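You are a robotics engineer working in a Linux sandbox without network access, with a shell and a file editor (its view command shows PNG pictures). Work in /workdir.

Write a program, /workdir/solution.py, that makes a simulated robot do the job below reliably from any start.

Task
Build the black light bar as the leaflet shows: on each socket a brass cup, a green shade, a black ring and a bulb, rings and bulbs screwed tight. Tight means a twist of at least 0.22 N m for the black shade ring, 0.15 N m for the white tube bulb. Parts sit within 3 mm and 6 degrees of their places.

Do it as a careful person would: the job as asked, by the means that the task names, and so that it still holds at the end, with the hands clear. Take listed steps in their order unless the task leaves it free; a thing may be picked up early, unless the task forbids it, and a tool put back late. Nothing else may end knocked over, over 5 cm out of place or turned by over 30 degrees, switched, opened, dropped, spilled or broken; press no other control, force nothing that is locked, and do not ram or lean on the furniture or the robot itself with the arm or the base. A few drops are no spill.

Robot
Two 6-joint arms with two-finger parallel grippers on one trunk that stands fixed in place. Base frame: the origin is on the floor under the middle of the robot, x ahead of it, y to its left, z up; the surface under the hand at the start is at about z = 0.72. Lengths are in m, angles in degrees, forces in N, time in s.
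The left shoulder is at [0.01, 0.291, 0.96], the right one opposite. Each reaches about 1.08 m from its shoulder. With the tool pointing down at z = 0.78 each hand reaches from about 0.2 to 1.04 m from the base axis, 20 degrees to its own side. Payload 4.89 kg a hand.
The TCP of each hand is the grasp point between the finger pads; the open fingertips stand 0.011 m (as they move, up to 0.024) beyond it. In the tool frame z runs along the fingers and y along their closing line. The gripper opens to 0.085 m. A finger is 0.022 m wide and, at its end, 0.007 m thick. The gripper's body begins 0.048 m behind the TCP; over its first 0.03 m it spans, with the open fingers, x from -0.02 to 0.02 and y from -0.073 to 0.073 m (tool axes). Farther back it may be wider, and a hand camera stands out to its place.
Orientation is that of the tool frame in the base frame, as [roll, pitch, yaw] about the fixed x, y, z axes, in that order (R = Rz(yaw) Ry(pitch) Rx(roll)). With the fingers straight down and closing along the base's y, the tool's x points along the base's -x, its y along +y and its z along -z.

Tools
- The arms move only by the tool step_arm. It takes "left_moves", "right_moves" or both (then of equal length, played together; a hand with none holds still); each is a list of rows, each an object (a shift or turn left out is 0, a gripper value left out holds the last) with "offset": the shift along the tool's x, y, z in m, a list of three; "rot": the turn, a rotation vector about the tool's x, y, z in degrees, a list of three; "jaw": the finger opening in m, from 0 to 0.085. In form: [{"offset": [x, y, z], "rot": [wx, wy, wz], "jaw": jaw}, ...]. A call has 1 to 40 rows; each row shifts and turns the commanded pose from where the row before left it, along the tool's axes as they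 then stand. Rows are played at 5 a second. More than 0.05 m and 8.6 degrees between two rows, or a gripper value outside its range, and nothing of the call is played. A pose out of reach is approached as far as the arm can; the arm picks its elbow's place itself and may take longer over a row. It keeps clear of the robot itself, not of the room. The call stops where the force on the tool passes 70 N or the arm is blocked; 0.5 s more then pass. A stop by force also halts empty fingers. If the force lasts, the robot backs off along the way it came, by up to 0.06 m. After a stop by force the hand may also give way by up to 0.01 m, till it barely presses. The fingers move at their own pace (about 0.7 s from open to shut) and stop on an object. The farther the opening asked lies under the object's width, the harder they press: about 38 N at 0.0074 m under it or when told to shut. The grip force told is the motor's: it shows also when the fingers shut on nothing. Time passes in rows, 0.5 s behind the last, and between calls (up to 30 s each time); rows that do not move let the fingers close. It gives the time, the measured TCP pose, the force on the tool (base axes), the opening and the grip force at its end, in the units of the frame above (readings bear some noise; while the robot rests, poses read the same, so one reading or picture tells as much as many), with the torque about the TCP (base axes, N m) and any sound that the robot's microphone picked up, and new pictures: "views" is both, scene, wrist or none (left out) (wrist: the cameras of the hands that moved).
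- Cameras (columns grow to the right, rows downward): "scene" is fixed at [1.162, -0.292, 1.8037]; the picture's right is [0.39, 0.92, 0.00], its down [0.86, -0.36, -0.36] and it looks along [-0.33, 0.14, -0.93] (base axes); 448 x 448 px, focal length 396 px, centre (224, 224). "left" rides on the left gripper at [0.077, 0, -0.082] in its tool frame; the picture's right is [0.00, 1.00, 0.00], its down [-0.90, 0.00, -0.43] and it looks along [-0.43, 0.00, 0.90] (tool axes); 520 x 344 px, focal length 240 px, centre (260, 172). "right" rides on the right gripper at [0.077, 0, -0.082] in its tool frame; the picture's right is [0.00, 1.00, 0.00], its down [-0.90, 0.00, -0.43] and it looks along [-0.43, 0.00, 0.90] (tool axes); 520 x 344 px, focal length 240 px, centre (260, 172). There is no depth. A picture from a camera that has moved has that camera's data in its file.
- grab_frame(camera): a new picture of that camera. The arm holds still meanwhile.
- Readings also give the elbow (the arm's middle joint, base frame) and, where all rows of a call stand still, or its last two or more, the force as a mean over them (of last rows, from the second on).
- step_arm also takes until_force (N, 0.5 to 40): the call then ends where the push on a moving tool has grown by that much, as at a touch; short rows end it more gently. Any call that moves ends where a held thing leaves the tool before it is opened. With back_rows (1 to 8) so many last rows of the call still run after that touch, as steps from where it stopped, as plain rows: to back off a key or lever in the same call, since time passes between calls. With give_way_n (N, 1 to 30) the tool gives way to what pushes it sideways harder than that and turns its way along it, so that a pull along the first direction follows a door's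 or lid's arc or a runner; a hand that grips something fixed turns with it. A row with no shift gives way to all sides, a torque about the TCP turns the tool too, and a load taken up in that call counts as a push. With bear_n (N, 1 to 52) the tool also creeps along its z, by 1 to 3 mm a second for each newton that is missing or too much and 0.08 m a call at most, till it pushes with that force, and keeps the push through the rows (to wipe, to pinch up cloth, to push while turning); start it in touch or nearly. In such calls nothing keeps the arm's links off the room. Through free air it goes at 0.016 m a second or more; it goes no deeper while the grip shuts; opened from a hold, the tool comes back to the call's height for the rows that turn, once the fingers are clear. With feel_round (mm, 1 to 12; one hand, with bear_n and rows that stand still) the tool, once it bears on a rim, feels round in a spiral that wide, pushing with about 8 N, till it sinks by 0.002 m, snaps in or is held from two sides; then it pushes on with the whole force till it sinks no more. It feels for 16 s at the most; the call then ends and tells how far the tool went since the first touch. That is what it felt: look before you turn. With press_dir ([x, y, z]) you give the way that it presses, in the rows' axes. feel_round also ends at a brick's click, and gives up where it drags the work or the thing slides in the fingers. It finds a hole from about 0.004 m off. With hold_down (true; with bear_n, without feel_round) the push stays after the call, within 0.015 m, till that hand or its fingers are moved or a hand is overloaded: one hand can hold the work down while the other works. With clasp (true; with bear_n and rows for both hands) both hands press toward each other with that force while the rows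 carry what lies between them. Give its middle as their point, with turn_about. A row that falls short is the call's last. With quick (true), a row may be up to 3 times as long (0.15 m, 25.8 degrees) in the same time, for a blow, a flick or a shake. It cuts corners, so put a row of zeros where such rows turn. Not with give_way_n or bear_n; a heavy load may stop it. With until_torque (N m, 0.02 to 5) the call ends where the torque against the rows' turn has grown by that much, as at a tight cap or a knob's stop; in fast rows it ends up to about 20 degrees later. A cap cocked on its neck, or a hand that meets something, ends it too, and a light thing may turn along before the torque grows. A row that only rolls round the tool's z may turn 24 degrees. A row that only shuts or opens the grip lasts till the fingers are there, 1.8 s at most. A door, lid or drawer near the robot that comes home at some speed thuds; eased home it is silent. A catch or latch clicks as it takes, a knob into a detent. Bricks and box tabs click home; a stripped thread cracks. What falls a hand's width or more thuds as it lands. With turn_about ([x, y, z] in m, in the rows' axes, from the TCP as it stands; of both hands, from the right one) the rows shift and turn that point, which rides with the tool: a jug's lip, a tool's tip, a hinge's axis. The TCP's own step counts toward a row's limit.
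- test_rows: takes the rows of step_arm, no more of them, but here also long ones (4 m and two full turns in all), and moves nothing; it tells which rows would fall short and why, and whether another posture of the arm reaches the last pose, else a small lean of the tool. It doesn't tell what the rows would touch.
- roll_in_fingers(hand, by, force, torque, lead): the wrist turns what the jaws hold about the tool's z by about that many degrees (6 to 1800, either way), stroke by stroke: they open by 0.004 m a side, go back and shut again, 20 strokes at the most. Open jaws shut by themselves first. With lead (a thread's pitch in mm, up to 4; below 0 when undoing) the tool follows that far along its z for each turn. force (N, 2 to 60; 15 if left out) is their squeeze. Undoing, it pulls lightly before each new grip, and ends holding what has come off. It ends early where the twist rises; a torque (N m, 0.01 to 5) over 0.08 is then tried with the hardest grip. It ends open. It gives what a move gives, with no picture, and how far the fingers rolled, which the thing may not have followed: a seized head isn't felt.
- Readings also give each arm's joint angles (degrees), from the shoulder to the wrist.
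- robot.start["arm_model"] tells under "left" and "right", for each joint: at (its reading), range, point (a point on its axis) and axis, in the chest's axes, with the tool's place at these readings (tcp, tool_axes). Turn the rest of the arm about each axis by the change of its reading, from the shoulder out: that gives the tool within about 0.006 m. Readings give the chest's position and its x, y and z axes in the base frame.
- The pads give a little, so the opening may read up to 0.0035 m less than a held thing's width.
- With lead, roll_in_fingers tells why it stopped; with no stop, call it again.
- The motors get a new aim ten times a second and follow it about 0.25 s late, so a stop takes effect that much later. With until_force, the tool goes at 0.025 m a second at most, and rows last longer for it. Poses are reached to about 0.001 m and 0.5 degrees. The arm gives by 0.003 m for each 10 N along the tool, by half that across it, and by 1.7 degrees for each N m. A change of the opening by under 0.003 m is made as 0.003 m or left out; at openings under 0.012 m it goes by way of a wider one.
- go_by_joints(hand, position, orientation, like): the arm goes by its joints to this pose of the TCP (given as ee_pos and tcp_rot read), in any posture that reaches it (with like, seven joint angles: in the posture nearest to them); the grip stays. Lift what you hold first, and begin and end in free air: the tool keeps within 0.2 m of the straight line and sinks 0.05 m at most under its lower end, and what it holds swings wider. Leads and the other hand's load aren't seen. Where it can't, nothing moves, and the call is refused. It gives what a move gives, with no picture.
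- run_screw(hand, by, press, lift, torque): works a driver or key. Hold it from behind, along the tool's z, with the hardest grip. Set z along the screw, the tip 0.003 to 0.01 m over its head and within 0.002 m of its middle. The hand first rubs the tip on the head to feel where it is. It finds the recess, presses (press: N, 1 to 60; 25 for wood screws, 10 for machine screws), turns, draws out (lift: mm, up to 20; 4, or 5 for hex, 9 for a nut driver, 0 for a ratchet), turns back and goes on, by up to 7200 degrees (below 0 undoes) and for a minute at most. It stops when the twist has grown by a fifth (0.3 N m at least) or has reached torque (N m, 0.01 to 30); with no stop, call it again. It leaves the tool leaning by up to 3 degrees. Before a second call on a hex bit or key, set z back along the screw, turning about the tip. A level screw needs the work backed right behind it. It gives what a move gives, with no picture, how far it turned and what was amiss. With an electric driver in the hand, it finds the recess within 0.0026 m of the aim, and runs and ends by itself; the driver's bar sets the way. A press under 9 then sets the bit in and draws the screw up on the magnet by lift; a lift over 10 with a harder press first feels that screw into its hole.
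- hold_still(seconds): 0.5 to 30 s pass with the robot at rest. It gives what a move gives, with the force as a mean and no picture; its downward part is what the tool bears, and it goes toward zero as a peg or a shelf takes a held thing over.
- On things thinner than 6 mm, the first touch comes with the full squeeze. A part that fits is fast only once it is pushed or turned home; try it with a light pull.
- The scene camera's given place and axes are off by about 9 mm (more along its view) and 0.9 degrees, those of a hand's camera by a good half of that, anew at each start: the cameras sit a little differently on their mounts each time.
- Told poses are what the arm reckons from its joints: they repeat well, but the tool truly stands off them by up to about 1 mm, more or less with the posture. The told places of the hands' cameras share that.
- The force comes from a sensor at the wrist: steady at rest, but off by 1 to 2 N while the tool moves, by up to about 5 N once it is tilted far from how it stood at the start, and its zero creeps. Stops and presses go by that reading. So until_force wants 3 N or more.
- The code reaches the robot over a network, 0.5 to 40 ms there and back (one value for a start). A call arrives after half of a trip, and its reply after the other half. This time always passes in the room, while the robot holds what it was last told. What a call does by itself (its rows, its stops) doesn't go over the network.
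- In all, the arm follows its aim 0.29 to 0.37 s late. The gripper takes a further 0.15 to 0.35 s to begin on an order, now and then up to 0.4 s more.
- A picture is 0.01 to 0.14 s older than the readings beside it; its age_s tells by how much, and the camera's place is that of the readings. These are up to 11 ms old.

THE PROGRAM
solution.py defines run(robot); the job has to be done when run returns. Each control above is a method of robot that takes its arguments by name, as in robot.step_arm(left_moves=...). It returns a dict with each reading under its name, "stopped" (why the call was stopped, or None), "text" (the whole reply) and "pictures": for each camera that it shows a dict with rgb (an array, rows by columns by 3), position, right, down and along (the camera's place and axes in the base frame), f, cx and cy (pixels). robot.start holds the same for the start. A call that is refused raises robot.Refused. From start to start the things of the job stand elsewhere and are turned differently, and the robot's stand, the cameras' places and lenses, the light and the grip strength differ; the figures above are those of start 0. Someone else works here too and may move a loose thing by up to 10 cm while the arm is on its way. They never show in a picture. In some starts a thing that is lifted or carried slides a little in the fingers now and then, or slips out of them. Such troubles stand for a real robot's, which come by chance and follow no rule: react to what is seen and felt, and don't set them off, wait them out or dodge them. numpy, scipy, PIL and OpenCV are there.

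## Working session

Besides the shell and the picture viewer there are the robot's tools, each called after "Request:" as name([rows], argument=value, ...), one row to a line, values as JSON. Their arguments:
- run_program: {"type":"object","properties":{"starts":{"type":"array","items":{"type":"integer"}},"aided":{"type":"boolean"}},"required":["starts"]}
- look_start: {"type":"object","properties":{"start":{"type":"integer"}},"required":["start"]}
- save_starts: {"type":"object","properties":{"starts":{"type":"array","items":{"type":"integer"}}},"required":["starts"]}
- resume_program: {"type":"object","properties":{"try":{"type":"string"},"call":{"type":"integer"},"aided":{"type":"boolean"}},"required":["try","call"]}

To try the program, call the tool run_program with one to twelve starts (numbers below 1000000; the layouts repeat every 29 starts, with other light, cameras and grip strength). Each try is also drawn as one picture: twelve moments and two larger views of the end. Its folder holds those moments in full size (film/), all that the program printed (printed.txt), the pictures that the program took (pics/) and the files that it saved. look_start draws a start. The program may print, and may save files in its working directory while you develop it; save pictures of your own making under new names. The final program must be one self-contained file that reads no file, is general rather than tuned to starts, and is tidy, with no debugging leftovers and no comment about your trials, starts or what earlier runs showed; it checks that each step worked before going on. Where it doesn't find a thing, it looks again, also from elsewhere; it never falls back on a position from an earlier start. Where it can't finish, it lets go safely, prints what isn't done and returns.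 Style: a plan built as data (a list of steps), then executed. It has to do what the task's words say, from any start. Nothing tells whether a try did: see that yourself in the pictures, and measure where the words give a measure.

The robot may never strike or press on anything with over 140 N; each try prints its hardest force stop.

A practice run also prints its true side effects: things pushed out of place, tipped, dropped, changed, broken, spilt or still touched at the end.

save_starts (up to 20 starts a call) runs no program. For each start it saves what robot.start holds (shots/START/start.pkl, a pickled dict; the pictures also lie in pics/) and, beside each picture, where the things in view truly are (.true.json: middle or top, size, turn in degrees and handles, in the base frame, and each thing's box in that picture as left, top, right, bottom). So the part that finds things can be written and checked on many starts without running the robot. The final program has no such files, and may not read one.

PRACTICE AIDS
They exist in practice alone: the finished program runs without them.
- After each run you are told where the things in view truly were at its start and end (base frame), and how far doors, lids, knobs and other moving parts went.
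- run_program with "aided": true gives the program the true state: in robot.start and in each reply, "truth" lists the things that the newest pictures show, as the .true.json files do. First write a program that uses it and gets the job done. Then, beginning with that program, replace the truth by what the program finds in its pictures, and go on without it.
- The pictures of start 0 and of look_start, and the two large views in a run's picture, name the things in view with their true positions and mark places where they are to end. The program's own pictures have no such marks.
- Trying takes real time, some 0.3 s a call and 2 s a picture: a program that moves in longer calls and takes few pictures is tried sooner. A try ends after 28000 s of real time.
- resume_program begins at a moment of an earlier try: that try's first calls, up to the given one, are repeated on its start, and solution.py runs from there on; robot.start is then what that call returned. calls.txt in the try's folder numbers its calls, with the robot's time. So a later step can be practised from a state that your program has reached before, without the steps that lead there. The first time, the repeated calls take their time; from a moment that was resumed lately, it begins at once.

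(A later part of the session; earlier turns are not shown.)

```bash
cd /workdir && ls && cat build.py && cat src/a_shapes.py
```

```text
ba0.py
build.py
geo.py
m_left.npy
m_right.npy
mont.py
pics
plot.py
prof.py
prog.py
runs
shots
solution.py
src
start0
tab.py
v
x
import glob,sys
src=''.join(open(f).read() for f in sorted(glob.glob('/workdir/src/*.py')))
open('/workdir/prog.py','w').write(src)
if len(sys.argv)>1:
    open('/workdir/solution.py','w').write(src+''.join('\n\n'+open(f).read() for f in sys.argv[1:] if f!='final'))
"""Build the three-light bar: on every socket a cup, a shade, a ring and a bulb.

The scene camera gives the lay of the bench. The hand cameras, calibrated on the
sockets, give exact places. Grasps and paths are chosen against a model of the
room, parts are seated by feel, and every step is checked before the next.
Lengths are in metres, angles in degrees, poses are 4x4 matrices in the base frame.
"""

from dataclasses import dataclass
from typing import NamedTuple

import cv2
import numpy as np
from scipy.spatial.transform import Rotation

X, Y, Z = np.eye(3)
TABLE = 0.72
SOCKETS = (-0.15, 0.0, 0.15)
SOCKET_TOP = 0.074
BLOCK_HOLES = (-0.085, 0.0, 0.085)


class Trouble(Exception):
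    """A step did not go as planned."""


# --------------------------------------------------------------------------- poses

def unit(vectors):
    return vectors / np.maximum(np.linalg.norm(vectors, axis=-1, keepdims=True), 1e-12)


def frame(axes=np.eye(3), origin=(0.0, 0.0, 0.0)):
    axes, origin = np.asarray(axes, float), np.asarray(origin, float)
    pose = np.zeros(np.broadcast_shapes(axes.shape[:-2], origin.shape[:-1]) + (4, 4))
    pose[..., :3, :3], pose[..., :3, 3], pose[..., 3, 3] = axes, origin, 1.0
    return pose


def shift(offset):
    return frame(origin=offset)


def turn(axis, degrees):
    return frame(Rotation.from_rotvec(np.multiply.outer(np.radians(degrees), axis)).as_matrix())


def place(pose, points):
    """Points given in the pose's frame, in the outer frame."""
    return np.asarray(points) @ pose[:3, :3].T + pose[:3, 3]


def local(pose, points):
    """Points given in the outer frame, in the pose's frame."""
    return (np.asarray(points) - pose[:3, 3]) @ pose[:3, :3]


def angle(a, b):
    return np.degrees(np.arccos(np.clip(unit(a) @ unit(b), -1.0, 1.0)))


def swing(a, b):
    """The shortest turn that takes direction a to direction b."""
    return turn(unit(np.cross(a, b)), angle(a, b))


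def about(point, motion):
    return shift(point) @ motion @ shift(-np.asarray(point))


def gap(a, b):
    """Distance and angle between two poses."""
    turned = Rotation.from_matrix(a[:3, :3].T @ b[:3, :3]).magnitude()
    return np.linalg.norm(a[:3, 3] - b[:3, 3]), np.degrees(turned)


# -------------------------------------------------------------------------- shapes

# How the inner side of an edge differs from its outer side, as weights on log(r, g, b).
BRIGHT = np.array([1.0, 1.0, 1.0]) / 3
DARK = -BRIGHT
WARM = np.array([0.6, 0.0, -0.6])
EITHER = np.zeros(3)


class Edges(NamedTuple):
    """Points on edges, with the edge's run, its outer side and its colour step."""
    points: np.ndarray
    runs: np.ndarray
    outs: np.ndarray
    cues: np.ndarray

    @staticmethod
    def join(pieces):
        return Edges(*(np.concatenate([np.broadcast_to(p[i], p[0].shape) for p in pieces]) for i in range(4)))

    def only(self, which):
        return Edges(*(column[which] for column in self))


def spokes(angles):
    return np.stack([np.cos(angles), np.sin(angles), np.zeros_like(angles)], -1)


def circle_edges(radius, height, side, cue):
    radial = spokes(np.linspace(0, 2 * np.pi, 48, endpoint=False))
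    return radius * radial + height * Z, np.cross(Z, radial), side * radial, cue


class Lathe:
    """A solid of revolution about z; outer runs up its outside, inner back down its inside."""

    CELL = 0.0005

    def __init__(self, outer, inner, cue, circles=(), at=(0, 0, 0)):
        self.outer, self.cue, self.at = np.array(outer, float), cue, np.array(at, float)
        self.circles = [circle_edges(*circle) for circle in circles]
        section = np.array(list(outer) + list(inner), float)
        self.corner = np.array([-0.02, section[:, 1].min() - 0.03])
        size = np.ceil((section.max(0) + 0.03 - self.corner) / self.CELL).astype(int)
        section[section[:, 0] == 0, 0] = self.corner[0]
        solid = np.zeros(size[::-1], np.uint8)
        cv2.fillPoly(solid, [np.rint((section - self.corner) / self.CELL).astype(np.int32)], 1)
        outside, inside = (cv2.distanceTransform(m, cv2.DIST_L2, cv2.DIST_MASK_PRECISE) for m in (1 - solid, solid))
        self.field = (outside - np.maximum(inside - 1, 0)).T * self.CELL

    def distance(self, points):
        points = points - self.at
        cell = (np.stack([np.hypot(points[..., 0], points[..., 1]), points[..., 2]], -1) - self.corner) / self.CELL
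        inside = np.clip(cell, 0, np.array(self.field.shape) - 1)
        index = np.rint(inside).astype(int)
        near, beyond = self.field[index[..., 0], index[..., 1]], np.linalg.norm(cell - inside, axis=-1) * self.CELL
        return np.where(beyond > 0, np.hypot(near + beyond * 0.8, beyond * 0.6), near)

    def edges(self, eye):
        eye = eye - self.at
        runs = np.diff(self.outer, axis=0)
        normals = np.vstack([(0, -1), unit(runs[:, ::-1] * (1, -1)), (0, 1)])
        pieces = list(self.circles)
        for (radius, height), below, above in zip(self.outer, normals, normals[1:]):
            if below[0] * above[1] > below[1] * above[0]:
                points, along, radial, _ = circle_edges(radius, height, 1, self.cue)
                faces = [n[0] * radial + n[1] * Z for n in (below, above)]
                front = [((eye - points) * face).sum(1) > 0 for face in faces]
                rim = front[0] != front[1]
                pieces.append((points[rim], along[rim], (faces[0] + faces[1])[rim], self.cue))
        bearing, away = np.arctan2(eye[1], eye[0]), max(np.hypot(eye[0], eye[1]), 1e-9)
        for start, run, (out, up) in zip(self.outer, runs, normals[1:]):
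            cosine = (start[0] - up / out * (eye[2] - start[1])) / away
            if abs(cosine) < 1:
                count = int(np.hypot(*run) / 0.003) + 1
                rings = start + run * ((np.arange(count) + 0.5) / count)[:, None]
                for radial in spokes(bearing + np.arccos(cosine) * np.array([1, -1])):
                    pieces.append((rings[:, :1] * radial + rings[:, 1:] * Z, run[0] * radial + run[1] * Z,
                                   out * radial + up * Z, self.cue))
        edges = Edges.join(pieces)
        return edges._replace(points=edges.points + self.at)


class Box:
    """A box; its edges are its outline as seen from the eye, and the circles on its top."""

    def __init__(self, half, pose, cue=None, holes=()):
        self.half, self.pose, self.cue, self.holes = np.array(half, float), pose, cue, holes

    def distance(self, points):
        over = np.abs(local(self.pose, points)) - self.half
        return np.linalg.norm(np.maximum(over, 0), axis=-1) + np.minimum(over.max(-1), 0)

    def edges(self, eye):
        eye, axes = local(self.pose, eye), np.eye(3)
        pieces = [(np.zeros((0, 3)), X, X, EITHER)]
        for run in range(3 if self.cue is not None else 0):
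            a, b = axes[run - 1], axes[run - 2]
            along = np.arange(-self.half[run] + 0.006, self.half[run] - 0.005, 0.01)[:, None] * axes[run]
            for one, two in ((a, b), (a, -b), (-a, b), (-a, -b)):
                corner = (one + two) * self.half
                if ((eye - corner) @ one > 0) != ((eye - corner) @ two > 0):
                    pieces.append((corner + along, axes[run], one + two, self.cue))
        for centre, radius in self.holes:
            points, along, radial, cue = circle_edges(radius, self.half[2], 1, DARK)
            pieces.append(((points + centre)[::3], along[::3], radial[::3], cue))
        points, runs, outs, cues = Edges.join(pieces)
        return Edges(place(self.pose, points), runs @ self.pose[:3, :3].T, outs @ self.pose[:3, :3].T, cues)


def socket_shape(offset):
    return Lathe([(0.0185, 0.025), (0.0187, 0.072), (0.018, SOCKET_TOP)],
                 [(0.014, SOCKET_TOP), (0.014, 0.052), (0, 0.052), (0, 0.025)],
                 BRIGHT, [(0.014, SOCKET_TOP, -1, BRIGHT)], at=(offset, 0, 0))


class Kind(NamedTuple):
    """A sort of thing: its solids, its middle's height, its reach from there, its search grid."""
    solids: list
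    middle: float
    size: float
    grid: float
    turn_step: float


KINDS = {
    "cup": Kind([Lathe([(0.027, 0), (0.027, 0.0245), (0.0256, 0.026)], [(0.0197, 0.026), (0.0197, 0)],
                       WARM, [(0.0197, 0.026, -1, BRIGHT)])], 0.013, 0.031, 0.0035, 15),
    "shade": Kind([Lathe([(0.038, 0), (0.051, 0.008), (0.060, 0.02), (0.0625, 0.03), (0.0625, 0.044)],
                         [(0.0596, 0.044), (0.0596, 0.031), (0.057, 0.021), (0.049, 0.01), (0.037, 0.003),
                          (0.02, 0.003), (0.02, 0)],
                         EITHER, [(0.0596, 0.044, 1, BRIGHT), (0.02, 0.002, -1, BRIGHT)])], 0.022, 0.067, 0.007, 15),
    "ring": Kind([Lathe([(0.027, 0), (0.027, 0.016)], [(0.019, 0.016), (0.019, 0)],
                        DARK, [(0.019, 0.016, -1, EITHER)])], 0.008, 0.029, 0.0035, 15),
    "bulb": Kind([Lathe([(0.011, 0), (0.013, 0.003), (0.013, 0.024), (0.0138, 0.028), (0.0225, 0.045),
                         (0.0225, 0.087), (0.016, 0.098), (0.008, 0.103)], [(0, 0.103), (0, 0)],
                        BRIGHT)], 0.0515, 0.054, 0.007, 18),
    "bar": Kind([Box((0.21, 0.05, 0.0125), shift((0, 0, 0.0125)))] + [socket_shape(s) for s in SOCKETS],
                0.037, 0.22, 0.008, 4),
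    "block": Kind([Box((0.125, 0.03, 0.012), shift((0, 0, 0.012)), WARM, [((h, 0, 0), 0.014) for h in BLOCK_HOLES])],
                  0.012, 0.13, 0.01, 6),
    "leaflet": Kind([Box((0.21, 0.151, 0.002), shift((0, -0.022, 0.133)) @ turn(X, 60.6), BRIGHT),
                     Box((0.21, 0.096, 0.002), shift((0, 0, 0.002))),
                     Box((0.14, 0.04, 0.08), shift((0, 0.05, 0.08)))], 0.133, 0.27, 0.016, 6),
}


@dataclass(eq=False)
class Thing:
    """A thing in the room. Its pose is at the middle of its foot, with z along its axis."""
    kind: str
    pose: np.ndarray
    socket: int = None

    @property
    def axis(self):
        return self.pose[:3, 2]

    @property
    def middle(self):
        return place(self.pose, KINDS[self.kind].middle * Z)

    def distance(self, points):
        points = local(self.pose, points)
        return np.min([solid.distance(points) for solid in KINDS[self.kind].solids], axis=0)

    def edges(self, eye):
        """The edges that show from the eye, their outs square to the line of sight."""
        points, runs, outs, cues = Edges.join([s.edges(local(self.pose, eye)) for s in KINDS[self.kind].solids])
        points, runs, outs = place(self.pose, points), runs @ self.pose[:3, :3].T, outs @ self.pose[:3, :3].T
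        across = unit(np.cross(runs, points - eye))
        return Edges(points, runs, across * np.sign((across * outs).sum(1))[:, None], cues)

    def balls(self):
        """Centres and radii of balls that cover a part."""
        if self.kind == "bulb":
            heights, radii = np.array([(0.012, 0.015), (0.032, 0.018), (0.05, 0.023), (0.066, 0.023), (0.081, 0.024)]).T
            return place(self.pose, heights[:, None] * Z), radii
        bands = {"cup": [(0.021, 0.006, 0.008), (0.021, 0.02, 0.008)], "ring": [(0.021, 0.008, 0.009)],
                 "shade": [(0.032, 0.009, 0.011), (0.048, 0.019, 0.012), (0.054, 0.036, 0.011)]}[self.kind]
        radial = spokes(np.linspace(0, 2 * np.pi, 14, endpoint=False))
        centres = np.concatenate([r * radial + h * Z for r, h, _ in bands])
        return place(self.pose, centres), np.repeat([b[2] for b in bands], len(radial))


def lying(kind):
    """The pose of a part that lies on its side on the table, with its middle over the origin."""
    height, tilt = {"bulb": (0.022, 93), "cup": (0.027, 90), "ring": (0.027, 90)}[kind]
    return shift((0, 0, TABLE + height)) @ turn(Y, tilt) @ shift(-KINDS[kind].middle * Z)


STANDING = shift(TABLE * Z)
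```

```bash
cd /workdir && cat src/b_arm.py && cat src/c_plan.py
```

```text
# ----------------------------------------------------------------------- arm model

def finger_tip(jaw):
    """How far the fingertips stand beyond the TCP at this opening."""
    return np.sqrt(0.0571 ** 2 - (jaw / 2 - 0.005) ** 2) - 0.0325


def hand_balls(jaw):
    """Balls that cover the hand, in the tool frame: x, y, z, radius and the room that each needs."""
    face, tip = jaw / 2, finger_tip(jaw)
    finger = [(x, face + 0.0037, tip - back, 0.0037, 0.0012) for x in (-0.008, 0, 0.008) for back in (0.003, 0.011)]
    finger += [(x, face + 0.007, tip - 0.019, 0.0075, 0.0015) for x in (-0.005, 0.005)]
    finger += [(0, face + 0.011, tip - 0.033, 0.013, 0.002), (0, face + 0.015, tip - 0.05, 0.018, 0.003),
               (0, 0.036 + 0.2 * jaw, -0.064, 0.021, 0.005), (0, 0.02, -0.069, 0.021, 0.002),
               (0, 0.038, -0.088, 0.026, 0.006)]
    body = [(0, 0, z, 0.042, 0.008) for z in (-0.105, -0.135, -0.17, -0.205)]
    camera = [(0.077, 0, -0.092, 0.028, 0.006), (0.05, 0, -0.11, 0.018, 0.006)]
    return np.array(finger + [(x, -y, z, r, m) for x, y, z, r, m in finger] + body + camera)


class Arm:
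    """Kinematics of one arm, elbow up. The left arm is the mirror image of the right one."""

    UPPER, FORE, INSET, LINK, REACH = 0.425, 0.392, 0.134, 0.1, 0.242
    LOW = np.array([-60, -80, 14, -40, 22, -168])
    HIGH = np.array([100, 100, 156, 235, 158, 168])
    PARKED = np.array([-30.0, -28.0, 120.0, 92.0, 90.0, -30.0])

    def __init__(self, side, base):
        self.side, self.base = side, np.array(base, float)
        self.mirror = np.array([1.0, -1.0 if side == "left" else 1.0, 1.0])

    def joints(self, poses):
        """Joint angles for tool poses; nan where a pose is out of reach."""
        axes = poses[..., :3, :3] * np.outer(self.mirror, self.mirror)
        x, z = axes[..., 0], axes[..., 2]
        wrist = (poses[..., :3, 3] - self.base) * self.mirror - self.REACH * z
        with np.errstate(invalid="ignore"):
            q1 = np.arctan2(wrist[..., 1], wrist[..., 0]) - np.arcsin(self.INSET / np.hypot(wrist[..., 0], wrist[..., 1]))
            ahead = spokes(q1)
            inward = np.cross(Z, ahead)
            link = unit(np.cross(z, inward))
            end = wrist - self.LINK * link
            out, up = (end * ahead).sum(-1), end[..., 2]
            q3 = np.arccos((out ** 2 + up ** 2 - self.UPPER ** 2 - self.FORE ** 2) / (2 * self.UPPER * self.FORE))
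            q2 = np.arctan2(out, up) - np.arctan2(self.FORE * np.sin(q3), self.UPPER + self.FORE * np.cos(q3))
            q4 = q2 + q3 + np.arctan2(link[..., 2], (link * ahead).sum(-1))
            q5 = np.arccos((z * inward).sum(-1))
            q6 = np.arctan2((np.cross(x, link) * z).sum(-1), -(link * x).sum(-1))
        return np.degrees(np.stack([q1, q2, q3, q4, q5, q6], -1))

    def skeleton(self, joints):
        """Tool poses, and the elbow, the forearm's end, the arm's inward side and the wrist link."""
        q1, q2, q3, q4, q5, q6 = (np.radians(joints[..., i, None]) for i in range(6))
        ahead = spokes(q1[..., 0])
        inward = np.cross(Z, ahead)
        elbow = self.UPPER * (np.sin(q2) * ahead + np.cos(q2) * Z)
        end = elbow + self.FORE * (np.sin(q2 + q3) * ahead + np.cos(q2 + q3) * Z)
        link = np.cos(q4 - q2 - q3) * ahead + np.sin(q4 - q2 - q3) * Z
        z = np.cos(q5) * inward + np.sin(q5) * np.cross(inward, link)
        x = -np.cos(q6) * link - np.sin(q6) * np.cross(z, link)
        tcp = end + self.INSET * inward + self.LINK * link + self.REACH * z
        m = self.mirror
        axes = np.stack([x, np.cross(z, x), z], -1) * np.outer(m, m)
        return frame(axes, self.base + tcp * m), self.base + elbow * m, self.base + end * m, inward * m, link * m

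    def tool(self, joints):
        return self.skeleton(joints)[0]

    def in_range(self, joints):
        return ((joints >= self.LOW) & (joints <= self.HIGH)).all(-1)

    def balls(self, joints, hand):
        """Centres of balls that cover arm and hand, their radii with the room they need, and the hand's room to its arm."""
        tool, elbow, end, inward, link = self.skeleton(joints)
        wrist = end + self.INSET * inward
        arm = [(self.base + (elbow - self.base) * t + 0.138 * inward, 0.056) for t in (0.4, 0.55, 0.7, 0.85)]
        arm += [(elbow + inward * v, 0.062) for v in (0.02, 0.085, 0.15)]
        arm += [(elbow + (end - elbow) * t + 0.007 * inward, 0.045) for t in np.arange(0.14, 0.9, 0.12)]
        arm += [(end + inward * v, 0.048) for v in (-0.013, 0.04, 0.09)]
        arm += [(wrist + link * d, 0.047) for d in (-0.015, 0.045, 0.1)]
        arm += [(wrist + link * self.LINK - 0.02 * tool[..., :3, 2], 0.046)]
        carried = np.einsum("...ij,nj->...ni", tool[..., :3, :3], hand[:, :3]) + tool[..., None, :3, 3]
        links = np.stack([centre for centre, _ in arm], -2)
        radii = np.array([radius for _, radius in arm])
        large = hand[:, 3] > 0.01
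        apart = np.linalg.norm(carried[..., large, None, :] - links[..., None, :15, :], axis=-1)
        own = (apart - hand[large, 3, None] - radii[:15]).min((-1, -2)) - 0.02
        return np.concatenate([links, carried], -2), np.r_[radii + 0.012, hand[:, 3] + hand[:, 4]], own


class Room:
    """What is known of the room: the things on the table, and the walls and places to keep out of."""

    def __init__(self, arms):
        self.arms = arms
        self.things, self.bounds = [], []
        self.stand = [Box((0.15, 0.7, 0.4), shift((0.06, 0, 0.41))), Box((0.07, 0.04, 0.6), shift((0.03, 0, 1.4)))]
        self.idle = {a.side: [b.balls(b.PARKED, hand_balls(0.085))[:2] for b in arms if b is not a][0] for a in arms}

    def all(self, kind):
        return [thing for thing in self.things if thing.kind == kind]

    def loose(self, kind):
        return [thing for thing in self.all(kind) if thing.socket is None]

    def on(self, socket, kind):
        return next((thing for thing in self.all(kind) if thing.socket == socket), None)

    @property
    def bar(self):
        return self.all("bar")[0]

    def seat(self, socket, height):
        """The upright pose on a socket's axis, this high over the table."""
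        return self.bar.pose @ shift((SOCKETS[socket], 0, height))

    def space(self, centres, radii, without=()):
        """The room left around balls, as far as 0.03 m."""
        room = np.minimum(centres[..., 2] - TABLE - radii, 0.03)
        radii = np.broadcast_to(radii, room.shape)
        for box in self.bounds:
            room = np.minimum(room, box.distance(centres) - radii)
        for thing in self.things:
            if thing not in without:
                near = np.abs(centres - thing.middle).max(-1) < KINDS[thing.kind].size + radii + 0.03
                if near.any():
                    room[near] = np.minimum(room[near], thing.distance(centres[near]) - radii[near])
        return room

    def clearance(self, arm, joints, hand, without=()):
        """The least room around an arm in each of these postures; below zero where it would touch."""
        centres, radii, own = arm.balls(joints, hand)
        room = self.space(centres, radii, without).min(-1)
        bulky = radii > 0.03
        centres, radii = centres[..., bulky, :], radii[bulky]
        for box in self.stand:
            room = np.minimum(room, (box.distance(centres) - radii).min(-1))
        others, other_radii = self.idle[arm.side]
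        others, other_radii = others[other_radii > 0.03], other_radii[other_radii > 0.03]
        squares = (centres ** 2).sum(-1)[..., None] + (others ** 2).sum(-1) - 2 * centres @ others.T
        apart = np.sqrt(np.maximum(squares, 0)) - radii[:, None] - other_radii
        return np.minimum(np.minimum(room, own), apart.min((-1, -2)) - 0.01)

    def strain(self, arm, tracks, hand, without=()):
        """How awkward it is to pass through each row of tool poses; infinite where it can't be done."""
        joints = arm.joints(tracks)
        cost = np.full(len(tracks), np.inf)
        room = np.where(arm.in_range(joints).all(-1), 1.0, -1.0)
        for stage in range(tracks.shape[1]):
            able = room > 0
            if able.any():
                room[able] = np.minimum(room[able], self.clearance(arm, joints[able, stage], hand, without))
        able = room > 0
        q = joints[able]
        posture = (np.maximum(35 - q[..., 2], 0) / 25 + np.maximum(q[..., 2] - 140, 0) / 25
                   + np.maximum(np.abs(q[..., 4] - 90) - 35, 0) / 25 + (np.abs(q[..., 5]) / 170) ** 2 * 0.4)
        cost[able] = posture.max(-1) + self.tightness(arm, q, hand, without)
        return cost

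    def tightness(self, arm, joints, hand, without):
        """A cost that grows as anything but the table comes near the arm or the hand."""
        if not len(joints):
            return 0.0
        centres, radii, own = arm.balls(joints[:, 0], hand)
        room = self.space(centres, radii, without)
        by_table = (radii < 0.02) & (np.abs(room - (centres[..., 2] - TABLE - radii)) < 1e-9)
        wanted = np.where(radii > 0.03, 0.025, 0.008)
        return 2 * (np.maximum(1 - np.where(by_table, 1, room) / wanted, 0) ** 2).max(-1)

    def passable(self, arm, start, end, hand, without):
        """Whether the straight way in joint space keeps clear, with room to spare away from its ends."""
        way = np.linspace(start, end, int(np.abs(end - start).max() / 1.5) + 3)
        room = self.clearance(arm, way, hand, without)
        travel = np.linalg.norm(np.diff(arm.tool(way)[:, :3, 3], axis=0), axis=1)
        gone = np.r_[0, np.cumsum(travel)]
        need = np.minimum(np.minimum(room[0] + 0.1 * gone, room[-1] + 0.1 * (gone[-1] - gone)) - 0.002, 0.012)
        return bool((room >= need).all())

    def route(self, arm, start, end, hand, without=()):
        """Joint postures that lead from start to end, by the lowest free way that is found."""
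        def stops(joints):
            tool = arm.tool(joints)
            home = unit((arm.base - tool[:3, 3]) * (1, 1, 0))
            moves = [(up, back) for up in (0.025, 0.05, 0.08, 0.12, 0.18, 0.26) for back in (0, 0.04, 0.1, 0.2)]
            vias = arm.joints(shift([up * Z + back * home for up, back in moves]) @ tool)
            costs = np.array([up + 0.7 * back for up, back in moves])[arm.in_range(vias)]
            vias = vias[arm.in_range(vias)]
            roomy = self.clearance(arm, vias, hand, without) > 0.011 if len(vias) else []
            return [(0.0, joints)] + list(zip(costs[roomy], vias[roomy]))

        known = {}

        def free(a, b):
            key = (a.tobytes(), b.tobytes())
            if key not in known:
                known[key] = a is b or self.passable(arm, a, b, hand, without)
            return known[key]

        if free(start, end):
            return [start, end]
        pairs = sorted(((c + d, a, b) for c, a in stops(start) for d, b in stops(end)), key=lambda pair: pair[0])
        upright = [np.array([q1, -5, 85, 80, 90, (start[5] + end[5]) / 2]) for q1 in ((start[0] + end[0]) / 2, 10)]
        for middle in [[]] + [[via] for via in upright]:
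            for _, a, b in pairs:
                way = [start, a, *middle, b, end]
                if free(start, a) and free(b, end) and all(free(p, q) for p, q in zip(way, way[1:])):
                    return way
        raise Trouble(f"no free way for the {arm.side} arm")


# ------------------------------------------------------------------ grasp planning

class Part(NamedTuple):
    """How a part is held and where it ends. Heights are those of its foot over the table."""
    width: float        # across the grip
    opening: float      # the jaw on the way down
    set_down: float     # where it comes to rest when put on its socket
    home: float         # where it is when the job is done
    pitch: float = 0.0  # of its thread, in mm
    twist: float = 0.0  # that it is tightened with, in N m


PARTS = {
    "cup": Part(0.054, 0.07, 0.025, 0.025),
    "shade": Part(0.005, 0.02, 0.051, 0.051),
    "ring": Part(0.0545, 0.07, 0.063, 0.054, 3.0, 0.42),
    "bulb": Part(0.045, 0.06, 0.0625, 0.0525, 3.6, 0.32),
}
HOVER = 0.085
SPINS = turn(Z, np.arange(0, 360, 10.0))


class Grasp(NamedTuple):
    """The tool's pose in a part's frame, the opening on the way there, and how much it is disliked."""
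    pose: np.ndarray
    opening: float
    cost: float


def grip_pose(kind, pitch, height, depth, side=0.0):
    """The tool, pitched about its closing line, with its pads this deep over a point of the part."""
    return (shift((0, side, height)) @ turn(Y, 180 + pitch) @ shift((depth - finger_tip(PARTS[kind].width)) * Z))


def grasps(thing):
    """The ways to hold a part, each good at any spin about its axis."""
    kind, part = thing.kind, PARTS[thing.kind]
    upright = thing.axis[2] > 0.8
    found = []
    if kind == "shade":
        for pitch in (0, -12, 12, -24, 24):
            for side in (0.061, -0.061):
                found.append((grip_pose(kind, pitch, 0.037, 0.009, side), abs(pitch) / 20))
    elif upright and kind == "bulb":
        for pitch in (0, -15, 15, -30, 30, -45, 45, 55):
            found.append((grip_pose(kind, pitch, 0.074, 0.012), abs(pitch) / 50))
    elif upright:
        for pitch in (0, -7, 7, -14, 14, -21, 21, -28, 28, -35, 35, -42, 42):
            lean = np.radians(abs(pitch))
            depth = 0.014 if kind == "cup" and abs(pitch) < 25 else 0.009 if abs(pitch) < 25 else 0.0075
            height = 0.0032 + depth * np.cos(lean) + 0.011 * np.sin(lean) + (0.002 if kind == "cup" else 0)
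            found.append((grip_pose(kind, pitch, height, depth), (abs(pitch) / 25) ** 2 + abs(pitch) / 50))
    else:
        heights = (0.068, 0.056) if kind == "bulb" else (KINDS[kind].middle,)
        for pitch in (43, 50, 57, 64, 75, 90, 105, 120, 133):
            for sign in (1, -1):
                for height in heights:
                    for depth in (0.011, 0.005):
                        cost = 0.3 * (sign < 0) + 0.3 * (height != heights[0]) + 0.8 * (depth < 0.01)
                        found.append((grip_pose(kind, sign * pitch, height, depth), cost))
    narrow = [(part.opening, 0.0)] + ([(part.width + 0.008, 0.6)] if kind != "shade" else [])
    return [Grasp(pose, opening, cost + more) for pose, cost in found for opening, more in narrow]


def way_out(tools):
    """The steepest way up that keeps a part between the fingers."""
    closing = tools[..., :3, 1]
    return unit(Z - closing * closing[..., 2:])


def table_tracks(tools):
    """Tool poses on the way between a part on the table and the hover over it."""
    return np.stack([shift(way_out(tools) * rise) @ tools for rise in (0, 0.02, 0.045, HOVER)], 1)


def socket_tracks(kind, tools):
    """Tool poses on the way between a part set down on its socket and the hover over it."""
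    top = SOCKET_TOP - PARTS[kind].set_down + 0.015
    return np.stack([shift(rise * Z) @ tools for rise in (0, top / 2, top)], 1)


def release_opening(kind):
    return PARTS[kind].width + 0.009


class Move(NamedTuple):
    """One carry: who takes what how, and where the tool is at the pick and at the set-down."""
    cost: float
    arm: Arm
    thing: Thing
    grasp: Grasp
    pick: np.ndarray
    drop: np.ndarray
    socket: int = None


class Planner:
    """Chooses carries and screwing postures that are in reach and clear of everything."""

    def __init__(self, room):
        self.room = room
        self.spots = np.zeros((0, 3))

    def best(self, arm, tools, tracks, opening, without=(), extra=0.0):
        cost = self.room.strain(arm, tracks, hand_balls(opening), without) + extra
        index = int(np.argmin(cost))
        return cost[index], tools[index]

    def pick(self, arm, thing, grasp, without=()):
        """The best tool pose for taking a part with this grasp, and its cost."""
        tools = thing.pose @ SPINS @ grasp.pose
        tools = tools[(tools[:, 2, 2] < -0.55) & (np.abs(tools[:, 2, 1]) < 0.62)]
        if not len(tools):
            return np.inf, None
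        roll = 5 * tools[:, 2, 1] ** 2
        return self.best(arm, tools, table_tracks(tools), grasp.opening, (thing, *without), roll)

    def set_on(self, arm, thing, hold, socket, like=None):
        """The best tool pose for setting a part on a socket, the tool being at hold in the part's frame."""
        tools = self.room.seat(socket, PARTS[thing.kind].set_down) @ SPINS @ hold
        away = 0.0 if like is None else np.array([gap(like, tool)[1] for tool in tools]) / 60
        return self.best(arm, tools, socket_tracks(thing.kind, tools), release_opening(thing.kind), (thing,), away)

    def direct(self, thing, socket, without=()):
        """The best single carry of a part to a socket, or None."""
        moves = []
        for arm in self.room.arms:
            for grasp in sorted(grasps(thing), key=lambda g: g.cost):
                if moves and grasp.cost > min(move.cost for move in moves):
                    break
                if grasp.pose[2, 2] > -0.4:
                    continue
                taking, pick = self.pick(arm, thing, grasp, without)
                if np.isfinite(taking):
                    probe = Thing(thing.kind, thing.pose) if thing not in self.room.things else thing
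                    setting, drop = self.set_on(arm, without[0] if without else probe, grasp.pose, socket)
                    if np.isfinite(setting):
                        moves.append(Move(grasp.cost + taking + setting, arm, thing, grasp, pick, drop, socket))
        return min(moves, key=lambda move: move.cost, default=None)
```

```bash
cd /workdir && cat x/base.py && cat tab.py && cat geo.py && cat mont.py && cat ba0.py && ls shots/0 shots/0/pics && cat shots/0/pics/*scene.true.json | head -80
```

```text
import numpy as np, json, time, os, pickle
from scipy.spatial.transform import Rotation as Rot
np.set_printoptions(precision=4,suppress=True,linewidth=200)
def rv(v): return Rot.from_rotvec(np.radians(v)).as_matrix()
DOWN=np.diag([-1.,1,-1])
def tool(yaw=0,pitch=0,roll=0):
    # pitch>0: tool z leans toward -x_tool (outward at yaw 0)
    return rv([0,0,yaw])@DOWN@rv([0,-pitch,0])@rv([roll,0,0])
def ik(hand,p,R):
    M=np.diag([1,-1.,1]) if hand=='left' else np.eye(3)
    p=M@p;R=M@R@M;z=R[:,2]
    w=p-0.242*z-np.array([0.06,-0.42,0.96])
    q1=np.arctan2(w[1],w[0])-np.arcsin(0.134/np.hypot(w[0],w[1]))
    u=np.array([np.cos(q1),np.sin(q1),0]);v=np.array([-u[1],u[0],0])
    d=np.cross(z,v);d/=np.linalg.norm(d)
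    w1=w-0.1*d;a,b=w1@u,w1[2];L=np.hypot(a,b)
    c=(L*L-.425**2-.392**2)/(2*.425*.392)
    if c>1: return None
    q3=np.arccos(c);q2=np.arctan2(a,b)-np.arctan2(.392*np.sin(q3),.425+.392*c)
    q4=q2+q3+np.arctan2(d[2],d@u);q5=np.arccos(z@v)
    q6=np.arctan2(np.cross(-d,R[:,0])@z,-d@R[:,0])
    return np.degrees([q1,q2,q3,q4,q5,q6])
class X:
    def __init__(s,robot):
        s.r=robot;s.last=robot.start;s.log=[]
    def pose(s,h):
        return np.array(s.last[h+'_ee_pos']),Rot.from_euler('xyz',s.last[h+'_tcp_rot'],degrees=True).as_matrix()
    def rows(s,p0,R0,poses,jaw=None,step=0.04,turn=8):
        rows=[]
        for p,R in poses:
            p=np.array(p,float);w=Rot.from_matrix(R0.T@R).as_rotvec(degrees=True)
            n=max(1,int(np.ceil(max(np.linalg.norm(p-p0)/step,np.linalg.norm(w)/turn))))
            for k in range(n):
                Rk=R0@rv(w*k/n)
                r={'offset':(Rk.T@(p-p0)/n).tolist(),'rot':(w/n).tolist()}
                if jaw is not None: r['jaw']=jaw
                rows.append(r)
            p0,R0=p,R
        return rows
    def show(s,h,tag=''):
        l=s.last
        print(tag,'t',l['time_s'],l[h+'_ee_pos'],l[h+'_tcp_rot'],'F',l[h+'_wrist_force'],'M',l[h+'_moment'],'jaw',l[h+'_opening'],l[h+'_grip_force'],'q',l[h+'_joint angles'],l['stopped'],{k:v for k,v in l.items() if not k.startswith(('left_','right_','chest','left j','right j','pictures','text','truth','time_s','stopped','arm_model'))})
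    def go(s,h,poses,jaw=None,step=0.04,turn=8,tag='',**kw):
        p0,R0=s.pose(h);rows=s.rows(p0,R0,poses,jaw,step,turn)
        for i in range(0,len(rows),40):
            s.last=s.r.step_arm(**{h+'_moves':rows[i:i+40]},**kw)
            if s.last['stopped']: break
        s.show(h,tag);return s.last
    def still(s,h,n=3,jaw=None,tag='',**kw):
        s.last=s.r.step_arm(**{h+'_moves':[{'jaw':jaw} if jaw is not None else {'offset':[0,0,0]}]*n},**kw);s.show(h,tag);return s.last
    def pic(s,c):
        r=s.r.grab_frame(camera=c);return r
    def truth(s,r=None,name="",near=None):
        for t in (r or s.last).get('truth',[]):
            if name in t["name"] and (near is None or np.hypot(*(np.array(t["centre"][:2])-near[:2]))<.08): print("   ",t["name"],t["centre"],t["yaw"],t["tilt"])
def lookat(target,yaw,pitch,dist):
    R=tool(yaw,pitch);al=R@np.array([-0.43,0,0.903]);c=np.array(target)-dist*al
    return c-R@np.array([0.077,0,-0.082]),R
import json,pickle,numpy as np
def truth(i):
    T={}
    for c in ['scene','left','right']:
        for t in json.load(open(f'shots/{i}/pics/000_{c}.true.json'))['things']:
            T[(t['name'],tuple(t['centre']))]=t
    return list(T.values())
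if __name__=='__main__':
  names=set()
  for i in range(29):
    d=pickle.load(open(f'shots/{i}/start.pkl','rb'))
    T=truth(i)
    print(i,'L',d['left_ee_pos'],'R',d['right_ee_pos'],d['chest position'],'cam',d['pictures']['scene']['position'],d['pictures']['scene']['f'],d['pictures']['left']['f'])
    for t in T: names.add((t['name'],tuple(t['size'])))
    for n in ['leaflet','bulb block']:
        print('   ',n,[(t['centre'],t['yaw']) for t in T if t['name']==n],end='')
    print()
  print(names)
import json,numpy as np,cv2
np.set_printoptions(precision=4,suppress=True,linewidth=200)
def cam(f):
    c=json.load(open(f.replace('.png','.json')));return {k:np.array(v) for k,v in c.items()}
def ray(c,u,v): return c['along']+c['right']*(u-c['cx'])/c['f']+c['down']*(v-c['cy'])/c['f']
def hit(c,u,v,z): r=ray(c,u,v);return c['position']+r*(z-c['position'][2])/r[2]
def proj(c,P):
    d=np.array(P)-c['position'];w=d@c['along'];return np.stack([c['cx']+c['f']*(d@c['right'])/w,c['cy']+c['f']*(d@c['down'])/w],-1)
def topdown(f,z=0.72,x=(0.2,1.2),y=(-0.8,0.8),res=0.002):
    c=cam(f);im=cv2.imread(f)
    X,Y=np.meshgrid(np.arange(x[1],x[0],-res),np.arange(y[1],y[0],-res),indexing='ij')
    uv=(proj(c,np.stack([X,Y,0*X+z],-1))-0.5).astype(np.float32)
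    return cv2.remap(im,uv[...,0],uv[...,1],cv2.INTER_CUBIC)
import sys,cv2,numpy as np
def mont(files,out,cols=3,scale=1.0,labels=None):
    ims=[cv2.imread(f) if isinstance(f,str) else f for f in files]
    ims=[cv2.resize(i,None,fx=scale,fy=scale,interpolation=cv2.INTER_CUBIC) for i in ims]
    h=max(i.shape[0] for i in ims);w=max(i.shape[1] for i in ims)
    rows=(len(ims)+cols-1)//cols
    M=np.zeros((rows*h,cols*w,3),np.uint8)
    for k,i in enumerate(ims):
        i=i.copy()
        if labels: cv2.putText(i,str(labels[k]),(4,16),0,0.55,(0,255,255),2)
        M[k//cols*h:k//cols*h+i.shape[0],k%cols*w:k%cols*w+i.shape[1]]=i
    cv2.imwrite(out,M)
from geo import *
from mont import *
from scipy.optimize import least_squares
from scipy.spatial.transform import Rotation as Rot
from scipy.ndimage import map_coordinates
D='runs/004_start12/pics/'
def corr(c,m):
    A=np.stack([c['right'],c['down'],c['along']],1);B=A@Rot.from_rotvec(m[3:6]).as_matrix()
    return dict(c,position=c['position']+A@m[:3],right=B[:,0],down=B[:,1],along=B[:,2],f=c['f']*(1+m[6]))
th=np.linspace(0,2*np.pi,48,endpoint=False)
def circ(x,y,z,r): return np.stack([x+r*np.cos(th),y+r*np.sin(th),z+0*th],1)
def edges(im,uv,w,pol):
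    t=np.roll(uv,-1,0)-np.roll(uv,1,0);n=np.stack([t[:,1],-t[:,0]],1);n/=np.linalg.norm(n,axis=1)[:,None]
    n*=np.sign(((uv-uv.mean(0))*n).sum(1))[:,None]
    s=np.arange(-w,w+.01,.25);P=uv[:,None]+s[None,:,None]*n[:,None]-.5
    g=np.gradient(map_coordinates(im,[P[...,1],P[...,0]],order=1,mode='nearest'),axis=1)*4
    g=g*pol if pol else abs(g)
    k=g.argmax(1);ok=(g.max(1)>6)&(k>0)&(k<len(s)-1)&(uv>3).all(1)&(uv<[517,341]).all(1)
    return uv+s[k][:,None]*n,n,ok
def run(hand,files,par,circles,free):
    names=list(par);x0=np.r_[np.zeros(7),[par[k] for k in names]];x=x0.copy()
    ims={k:cv2.GaussianBlur(cv2.imread(D+f'{k}_{hand}.png').astype(np.float32)[...,2],(0,0),.8) for k in files}
    cs={k:cam(D+f'{k}_{hand}.png') for k in files}
    sig=np.r_[[.005]*3,[.01]*3,1e-6,[free.get(k,.003) for k in names]]
    def uvs(x):
        p=dict(zip(names,x[7:]));return [proj(corr(cs[k],x),circ(*fn(p))) for fn,pol,ks in circles for k in ks]
    L=[(k,pol) for fn,pol,ks in circles for k in ks]
    for w in (12,8,5,3,2,2):
        E=[edges(ims[k],uv,w,pol) for (k,pol),uv in zip(L,uvs(x))]
        res=lambda x:np.concatenate([((uv-e)*n).sum(1)[ok] for uv,(e,n,ok) in zip(uvs(x),E)]+[(x-x0)/sig])
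        r=least_squares(res,x,loss='cauchy',f_scale=w/4,x_scale=sig);x=r.x
        print(w,np.median(abs(r.fun)))
    print(x[:7],{k:round(float(v),4) for k,v in zip(names,x[7:])})
    out={k:cv2.resize(cv2.imread(D+f'{k}_{hand}.png'),None,fx=2,fy=2,interpolation=cv2.INTER_CUBIC) for k in files}
    for (k,pol),uv in zip(L,uvs(x)):
        for u in uv: cv2.circle(out[k],tuple(int(a) for a in u*2),1,(0,0,255),-1)
    return x,out
if __name__=='__main__':
  par=dict(bx=.5,by=.11,sp=.14,sz=.794,so=.0195,si=.0145,hx=.643,hy=-.045,hz=.764,hr=.0595,hh=.02,h0=.722,kx=.57,ky=-.19,kz=.744,kr=.014,ks=.085)
  C=[(lambda p:(p['bx'],p['by']-p['sp'],p['sz'],p['so']),-1,['000','002','004']),(lambda p:(p['bx'],p['by']-p['sp'],p['sz'],p['si']),1,['000','002','004','005']),
   (lambda p:(p['bx'],p['by'],p['sz'],p['so']),-1,['000','002','004']),(lambda p:(p['bx'],p['by'],p['sz'],p['si']),1,['000','002','004','005']),
   (lambda p:(p['hx'],p['hy'],p['hz'],p['hr']),-1,['000','002','005']),(lambda p:(p['hx'],p['hy'],p['h0'],p['hh']),1,['000','002','005','008']),
   (lambda p:(p['kx'],p['ky'],p['kz'],p['kr']),1,['000','002','004','008']),(lambda p:(p['kx']-p['ks'],p['ky'],p['kz'],p['kr']),1,['000','002','004','008']),(lambda p:(p['kx']+p['ks'],p['ky'],p['kz'],p['kr']),1,['000','004','008'])]
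  x,out=run('right',['000','002','004','005','008'],par,C,{'kz':.0003})
  np.save('m_right.npy',x[:7])
  par=dict(ax=.427,ay=.419,bx=.387,by=.282,cz=.746,co=.027,ci=.02,rx=.623,ry=.383,rz=.736,ro=.027,ri=.019,sx=.5,sy=.25,sz=.794,si=.0145,ex=.617,ey=.534)
  C=[(lambda p:(p['ax'],p['ay'],p['cz'],p['ci']),1,['014','015']),(lambda p:(p['bx'],p['by'],p['cz'],p['ci']),1,['014','015']),(lambda p:(p['ex'],p['ey'],p['cz'],p['ci']),1,['000','010','012']),
   (lambda p:(p['ax'],p['ay'],p['cz'],p['co']),-1,['014']),(lambda p:(p['rx'],p['ry'],p['rz'],p['ri']),0,['012']),(lambda p:(p['rx'],p['ry'],p['rz'],p['ro']),0,['012']),
   (lambda p:(p['sx'],p['sy'],p['sz'],p['si']),1,['000','010','015'])]
  x,o2=run('left',['000','010','012','014','015'],par,C,{'cz':.0003,'rz':.0003,'sz':.0003})
  np.save('m_left.npy',x[:7])
  mont([out['002'],out['005'],o2['012'],o2['014']],'v/a.png',2,0.8)
shots/0:
pics
start.pkl

shots/0/pics:
000_left.json
000_left.png
000_left.true.json
000_right.json
000_right.png
000_right.true.json
000_scene.json
000_scene.png
000_scene.true.json
{"time_s": 0.0, "things": [{"name": "brass socket cup", "centre": [0.673, -0.494, 0.733], "size": [0.054, 0.054, 0.026], "yaw": 115.0, "tilt": 0, "foot_top_z": [0.72, 0.746], "box": [79, 223, 101, 244]}, {"name": "green enamel shade", "centre": [0.749, -0.262, 0.742], "size": [0.125, 0.125, 0.044], "yaw": 91.0, "tilt": 0, "foot_top_z": [0.72, 0.764], "box": [153, 203, 198, 247]}, {"name": "brass socket cup", "centre": [0.813, -0.388, 0.733], "size": [0.054, 0.054, 0.026], "yaw": 60.0, "tilt": 0, "foot_top_z": [0.72, 0.746], "box": [131, 253, 152, 274]}, {"name": "green enamel shade", "centre": [0.767, -0.106, 0.742], "size": [0.125, 0.125, 0.044], "yaw": 93.0, "tilt": 0, "foot_top_z": [0.72, 0.764], "box": [207, 189, 252, 232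]}, {"name": "brass socket cup", "centre": [0.952, -0.549, 0.733], "size": [0.054, 0.054, 0.026], "yaw": -45.0, "tilt": 0, "foot_top_z": [0.72, 0.746], "box": [87, 324, 111, 347]}, {"name": "green enamel shade", "centre": [0.752, 0.042, 0.742], "size": [0.125, 0.125, 0.044], "yaw": 89.0, "tilt": 0, "foot_top_z": [0.72, 0.764], "box": [253, 167, 297, 209]}, {"name": "black shade ring", "centre": [0.806, -0.475, 0.728], "size": [0.055, 0.055, 0.016], "yaw": -180.0, "tilt": 0, "foot_top_z": [0.72, 0.736], "box": [100, 264, 121, 284]}, {"name": "white tube bulb", "centre": [0.763, 0.265, 0.742], "size": [0.045, 0.045, 0.103], "yaw": 69.0, "tilt": 93, "foot_top_z": [0.711, 0.774], "box": [335, 151, 354, 183]}, {"name": "black shade ring", "centre": [0.725, -0.391, 0.728], "size": [0.055, 0.055, 0.016], "yaw": -107.0, "tilt": 0, "foot_top_z": [0.72, 0.736], "box": [121, 227, 141, 247]}, {"name": "white tube bulb", "centre": [1.011, -0.039, 0.742], "size": [0.045, 0.045, 0.103], "yaw": -67.0, "tilt": 93, "foot_top_z": [0.711, 0.774], "box": [270, 266, 305, 295]}, {"name": "black shade ring", "centre": [0.978, -0.413, 0.728], "size": [0.055, 0.055, 0.016], "yaw": -145.0, "tilt": 0, "foot_top_z": [0.72, 0.736], "box": [141, 313, 163, 336]}, {"name": "white tube bulb", "centre": [0.976, 0.317, 0.742], "size": [0.045, 0.045, 0.103], "yaw": -59.0, "tilt": 93, "foot_top_z": [0.711, 0.774], "box": [377, 209, 414, 233]}, {"name": "leaflet", "centre": [0.546, -0.062, 0.853], "size": [0.42, 0.193, 0.265], "yaw": 82.0, "tilt": 0, "foot_top_z": [0.72, 0.985], "box": [125, 62, 289, 191]}, {"name": "bulb block", "centre": [0.83, 0.19, 0.732], "size": [0.06, 0.25, 0.024], "yaw": 90.0, "tilt": 0, "foot_top_z": [0.72, 0.744], "box": [302, 156, 362, 238]}]}
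```

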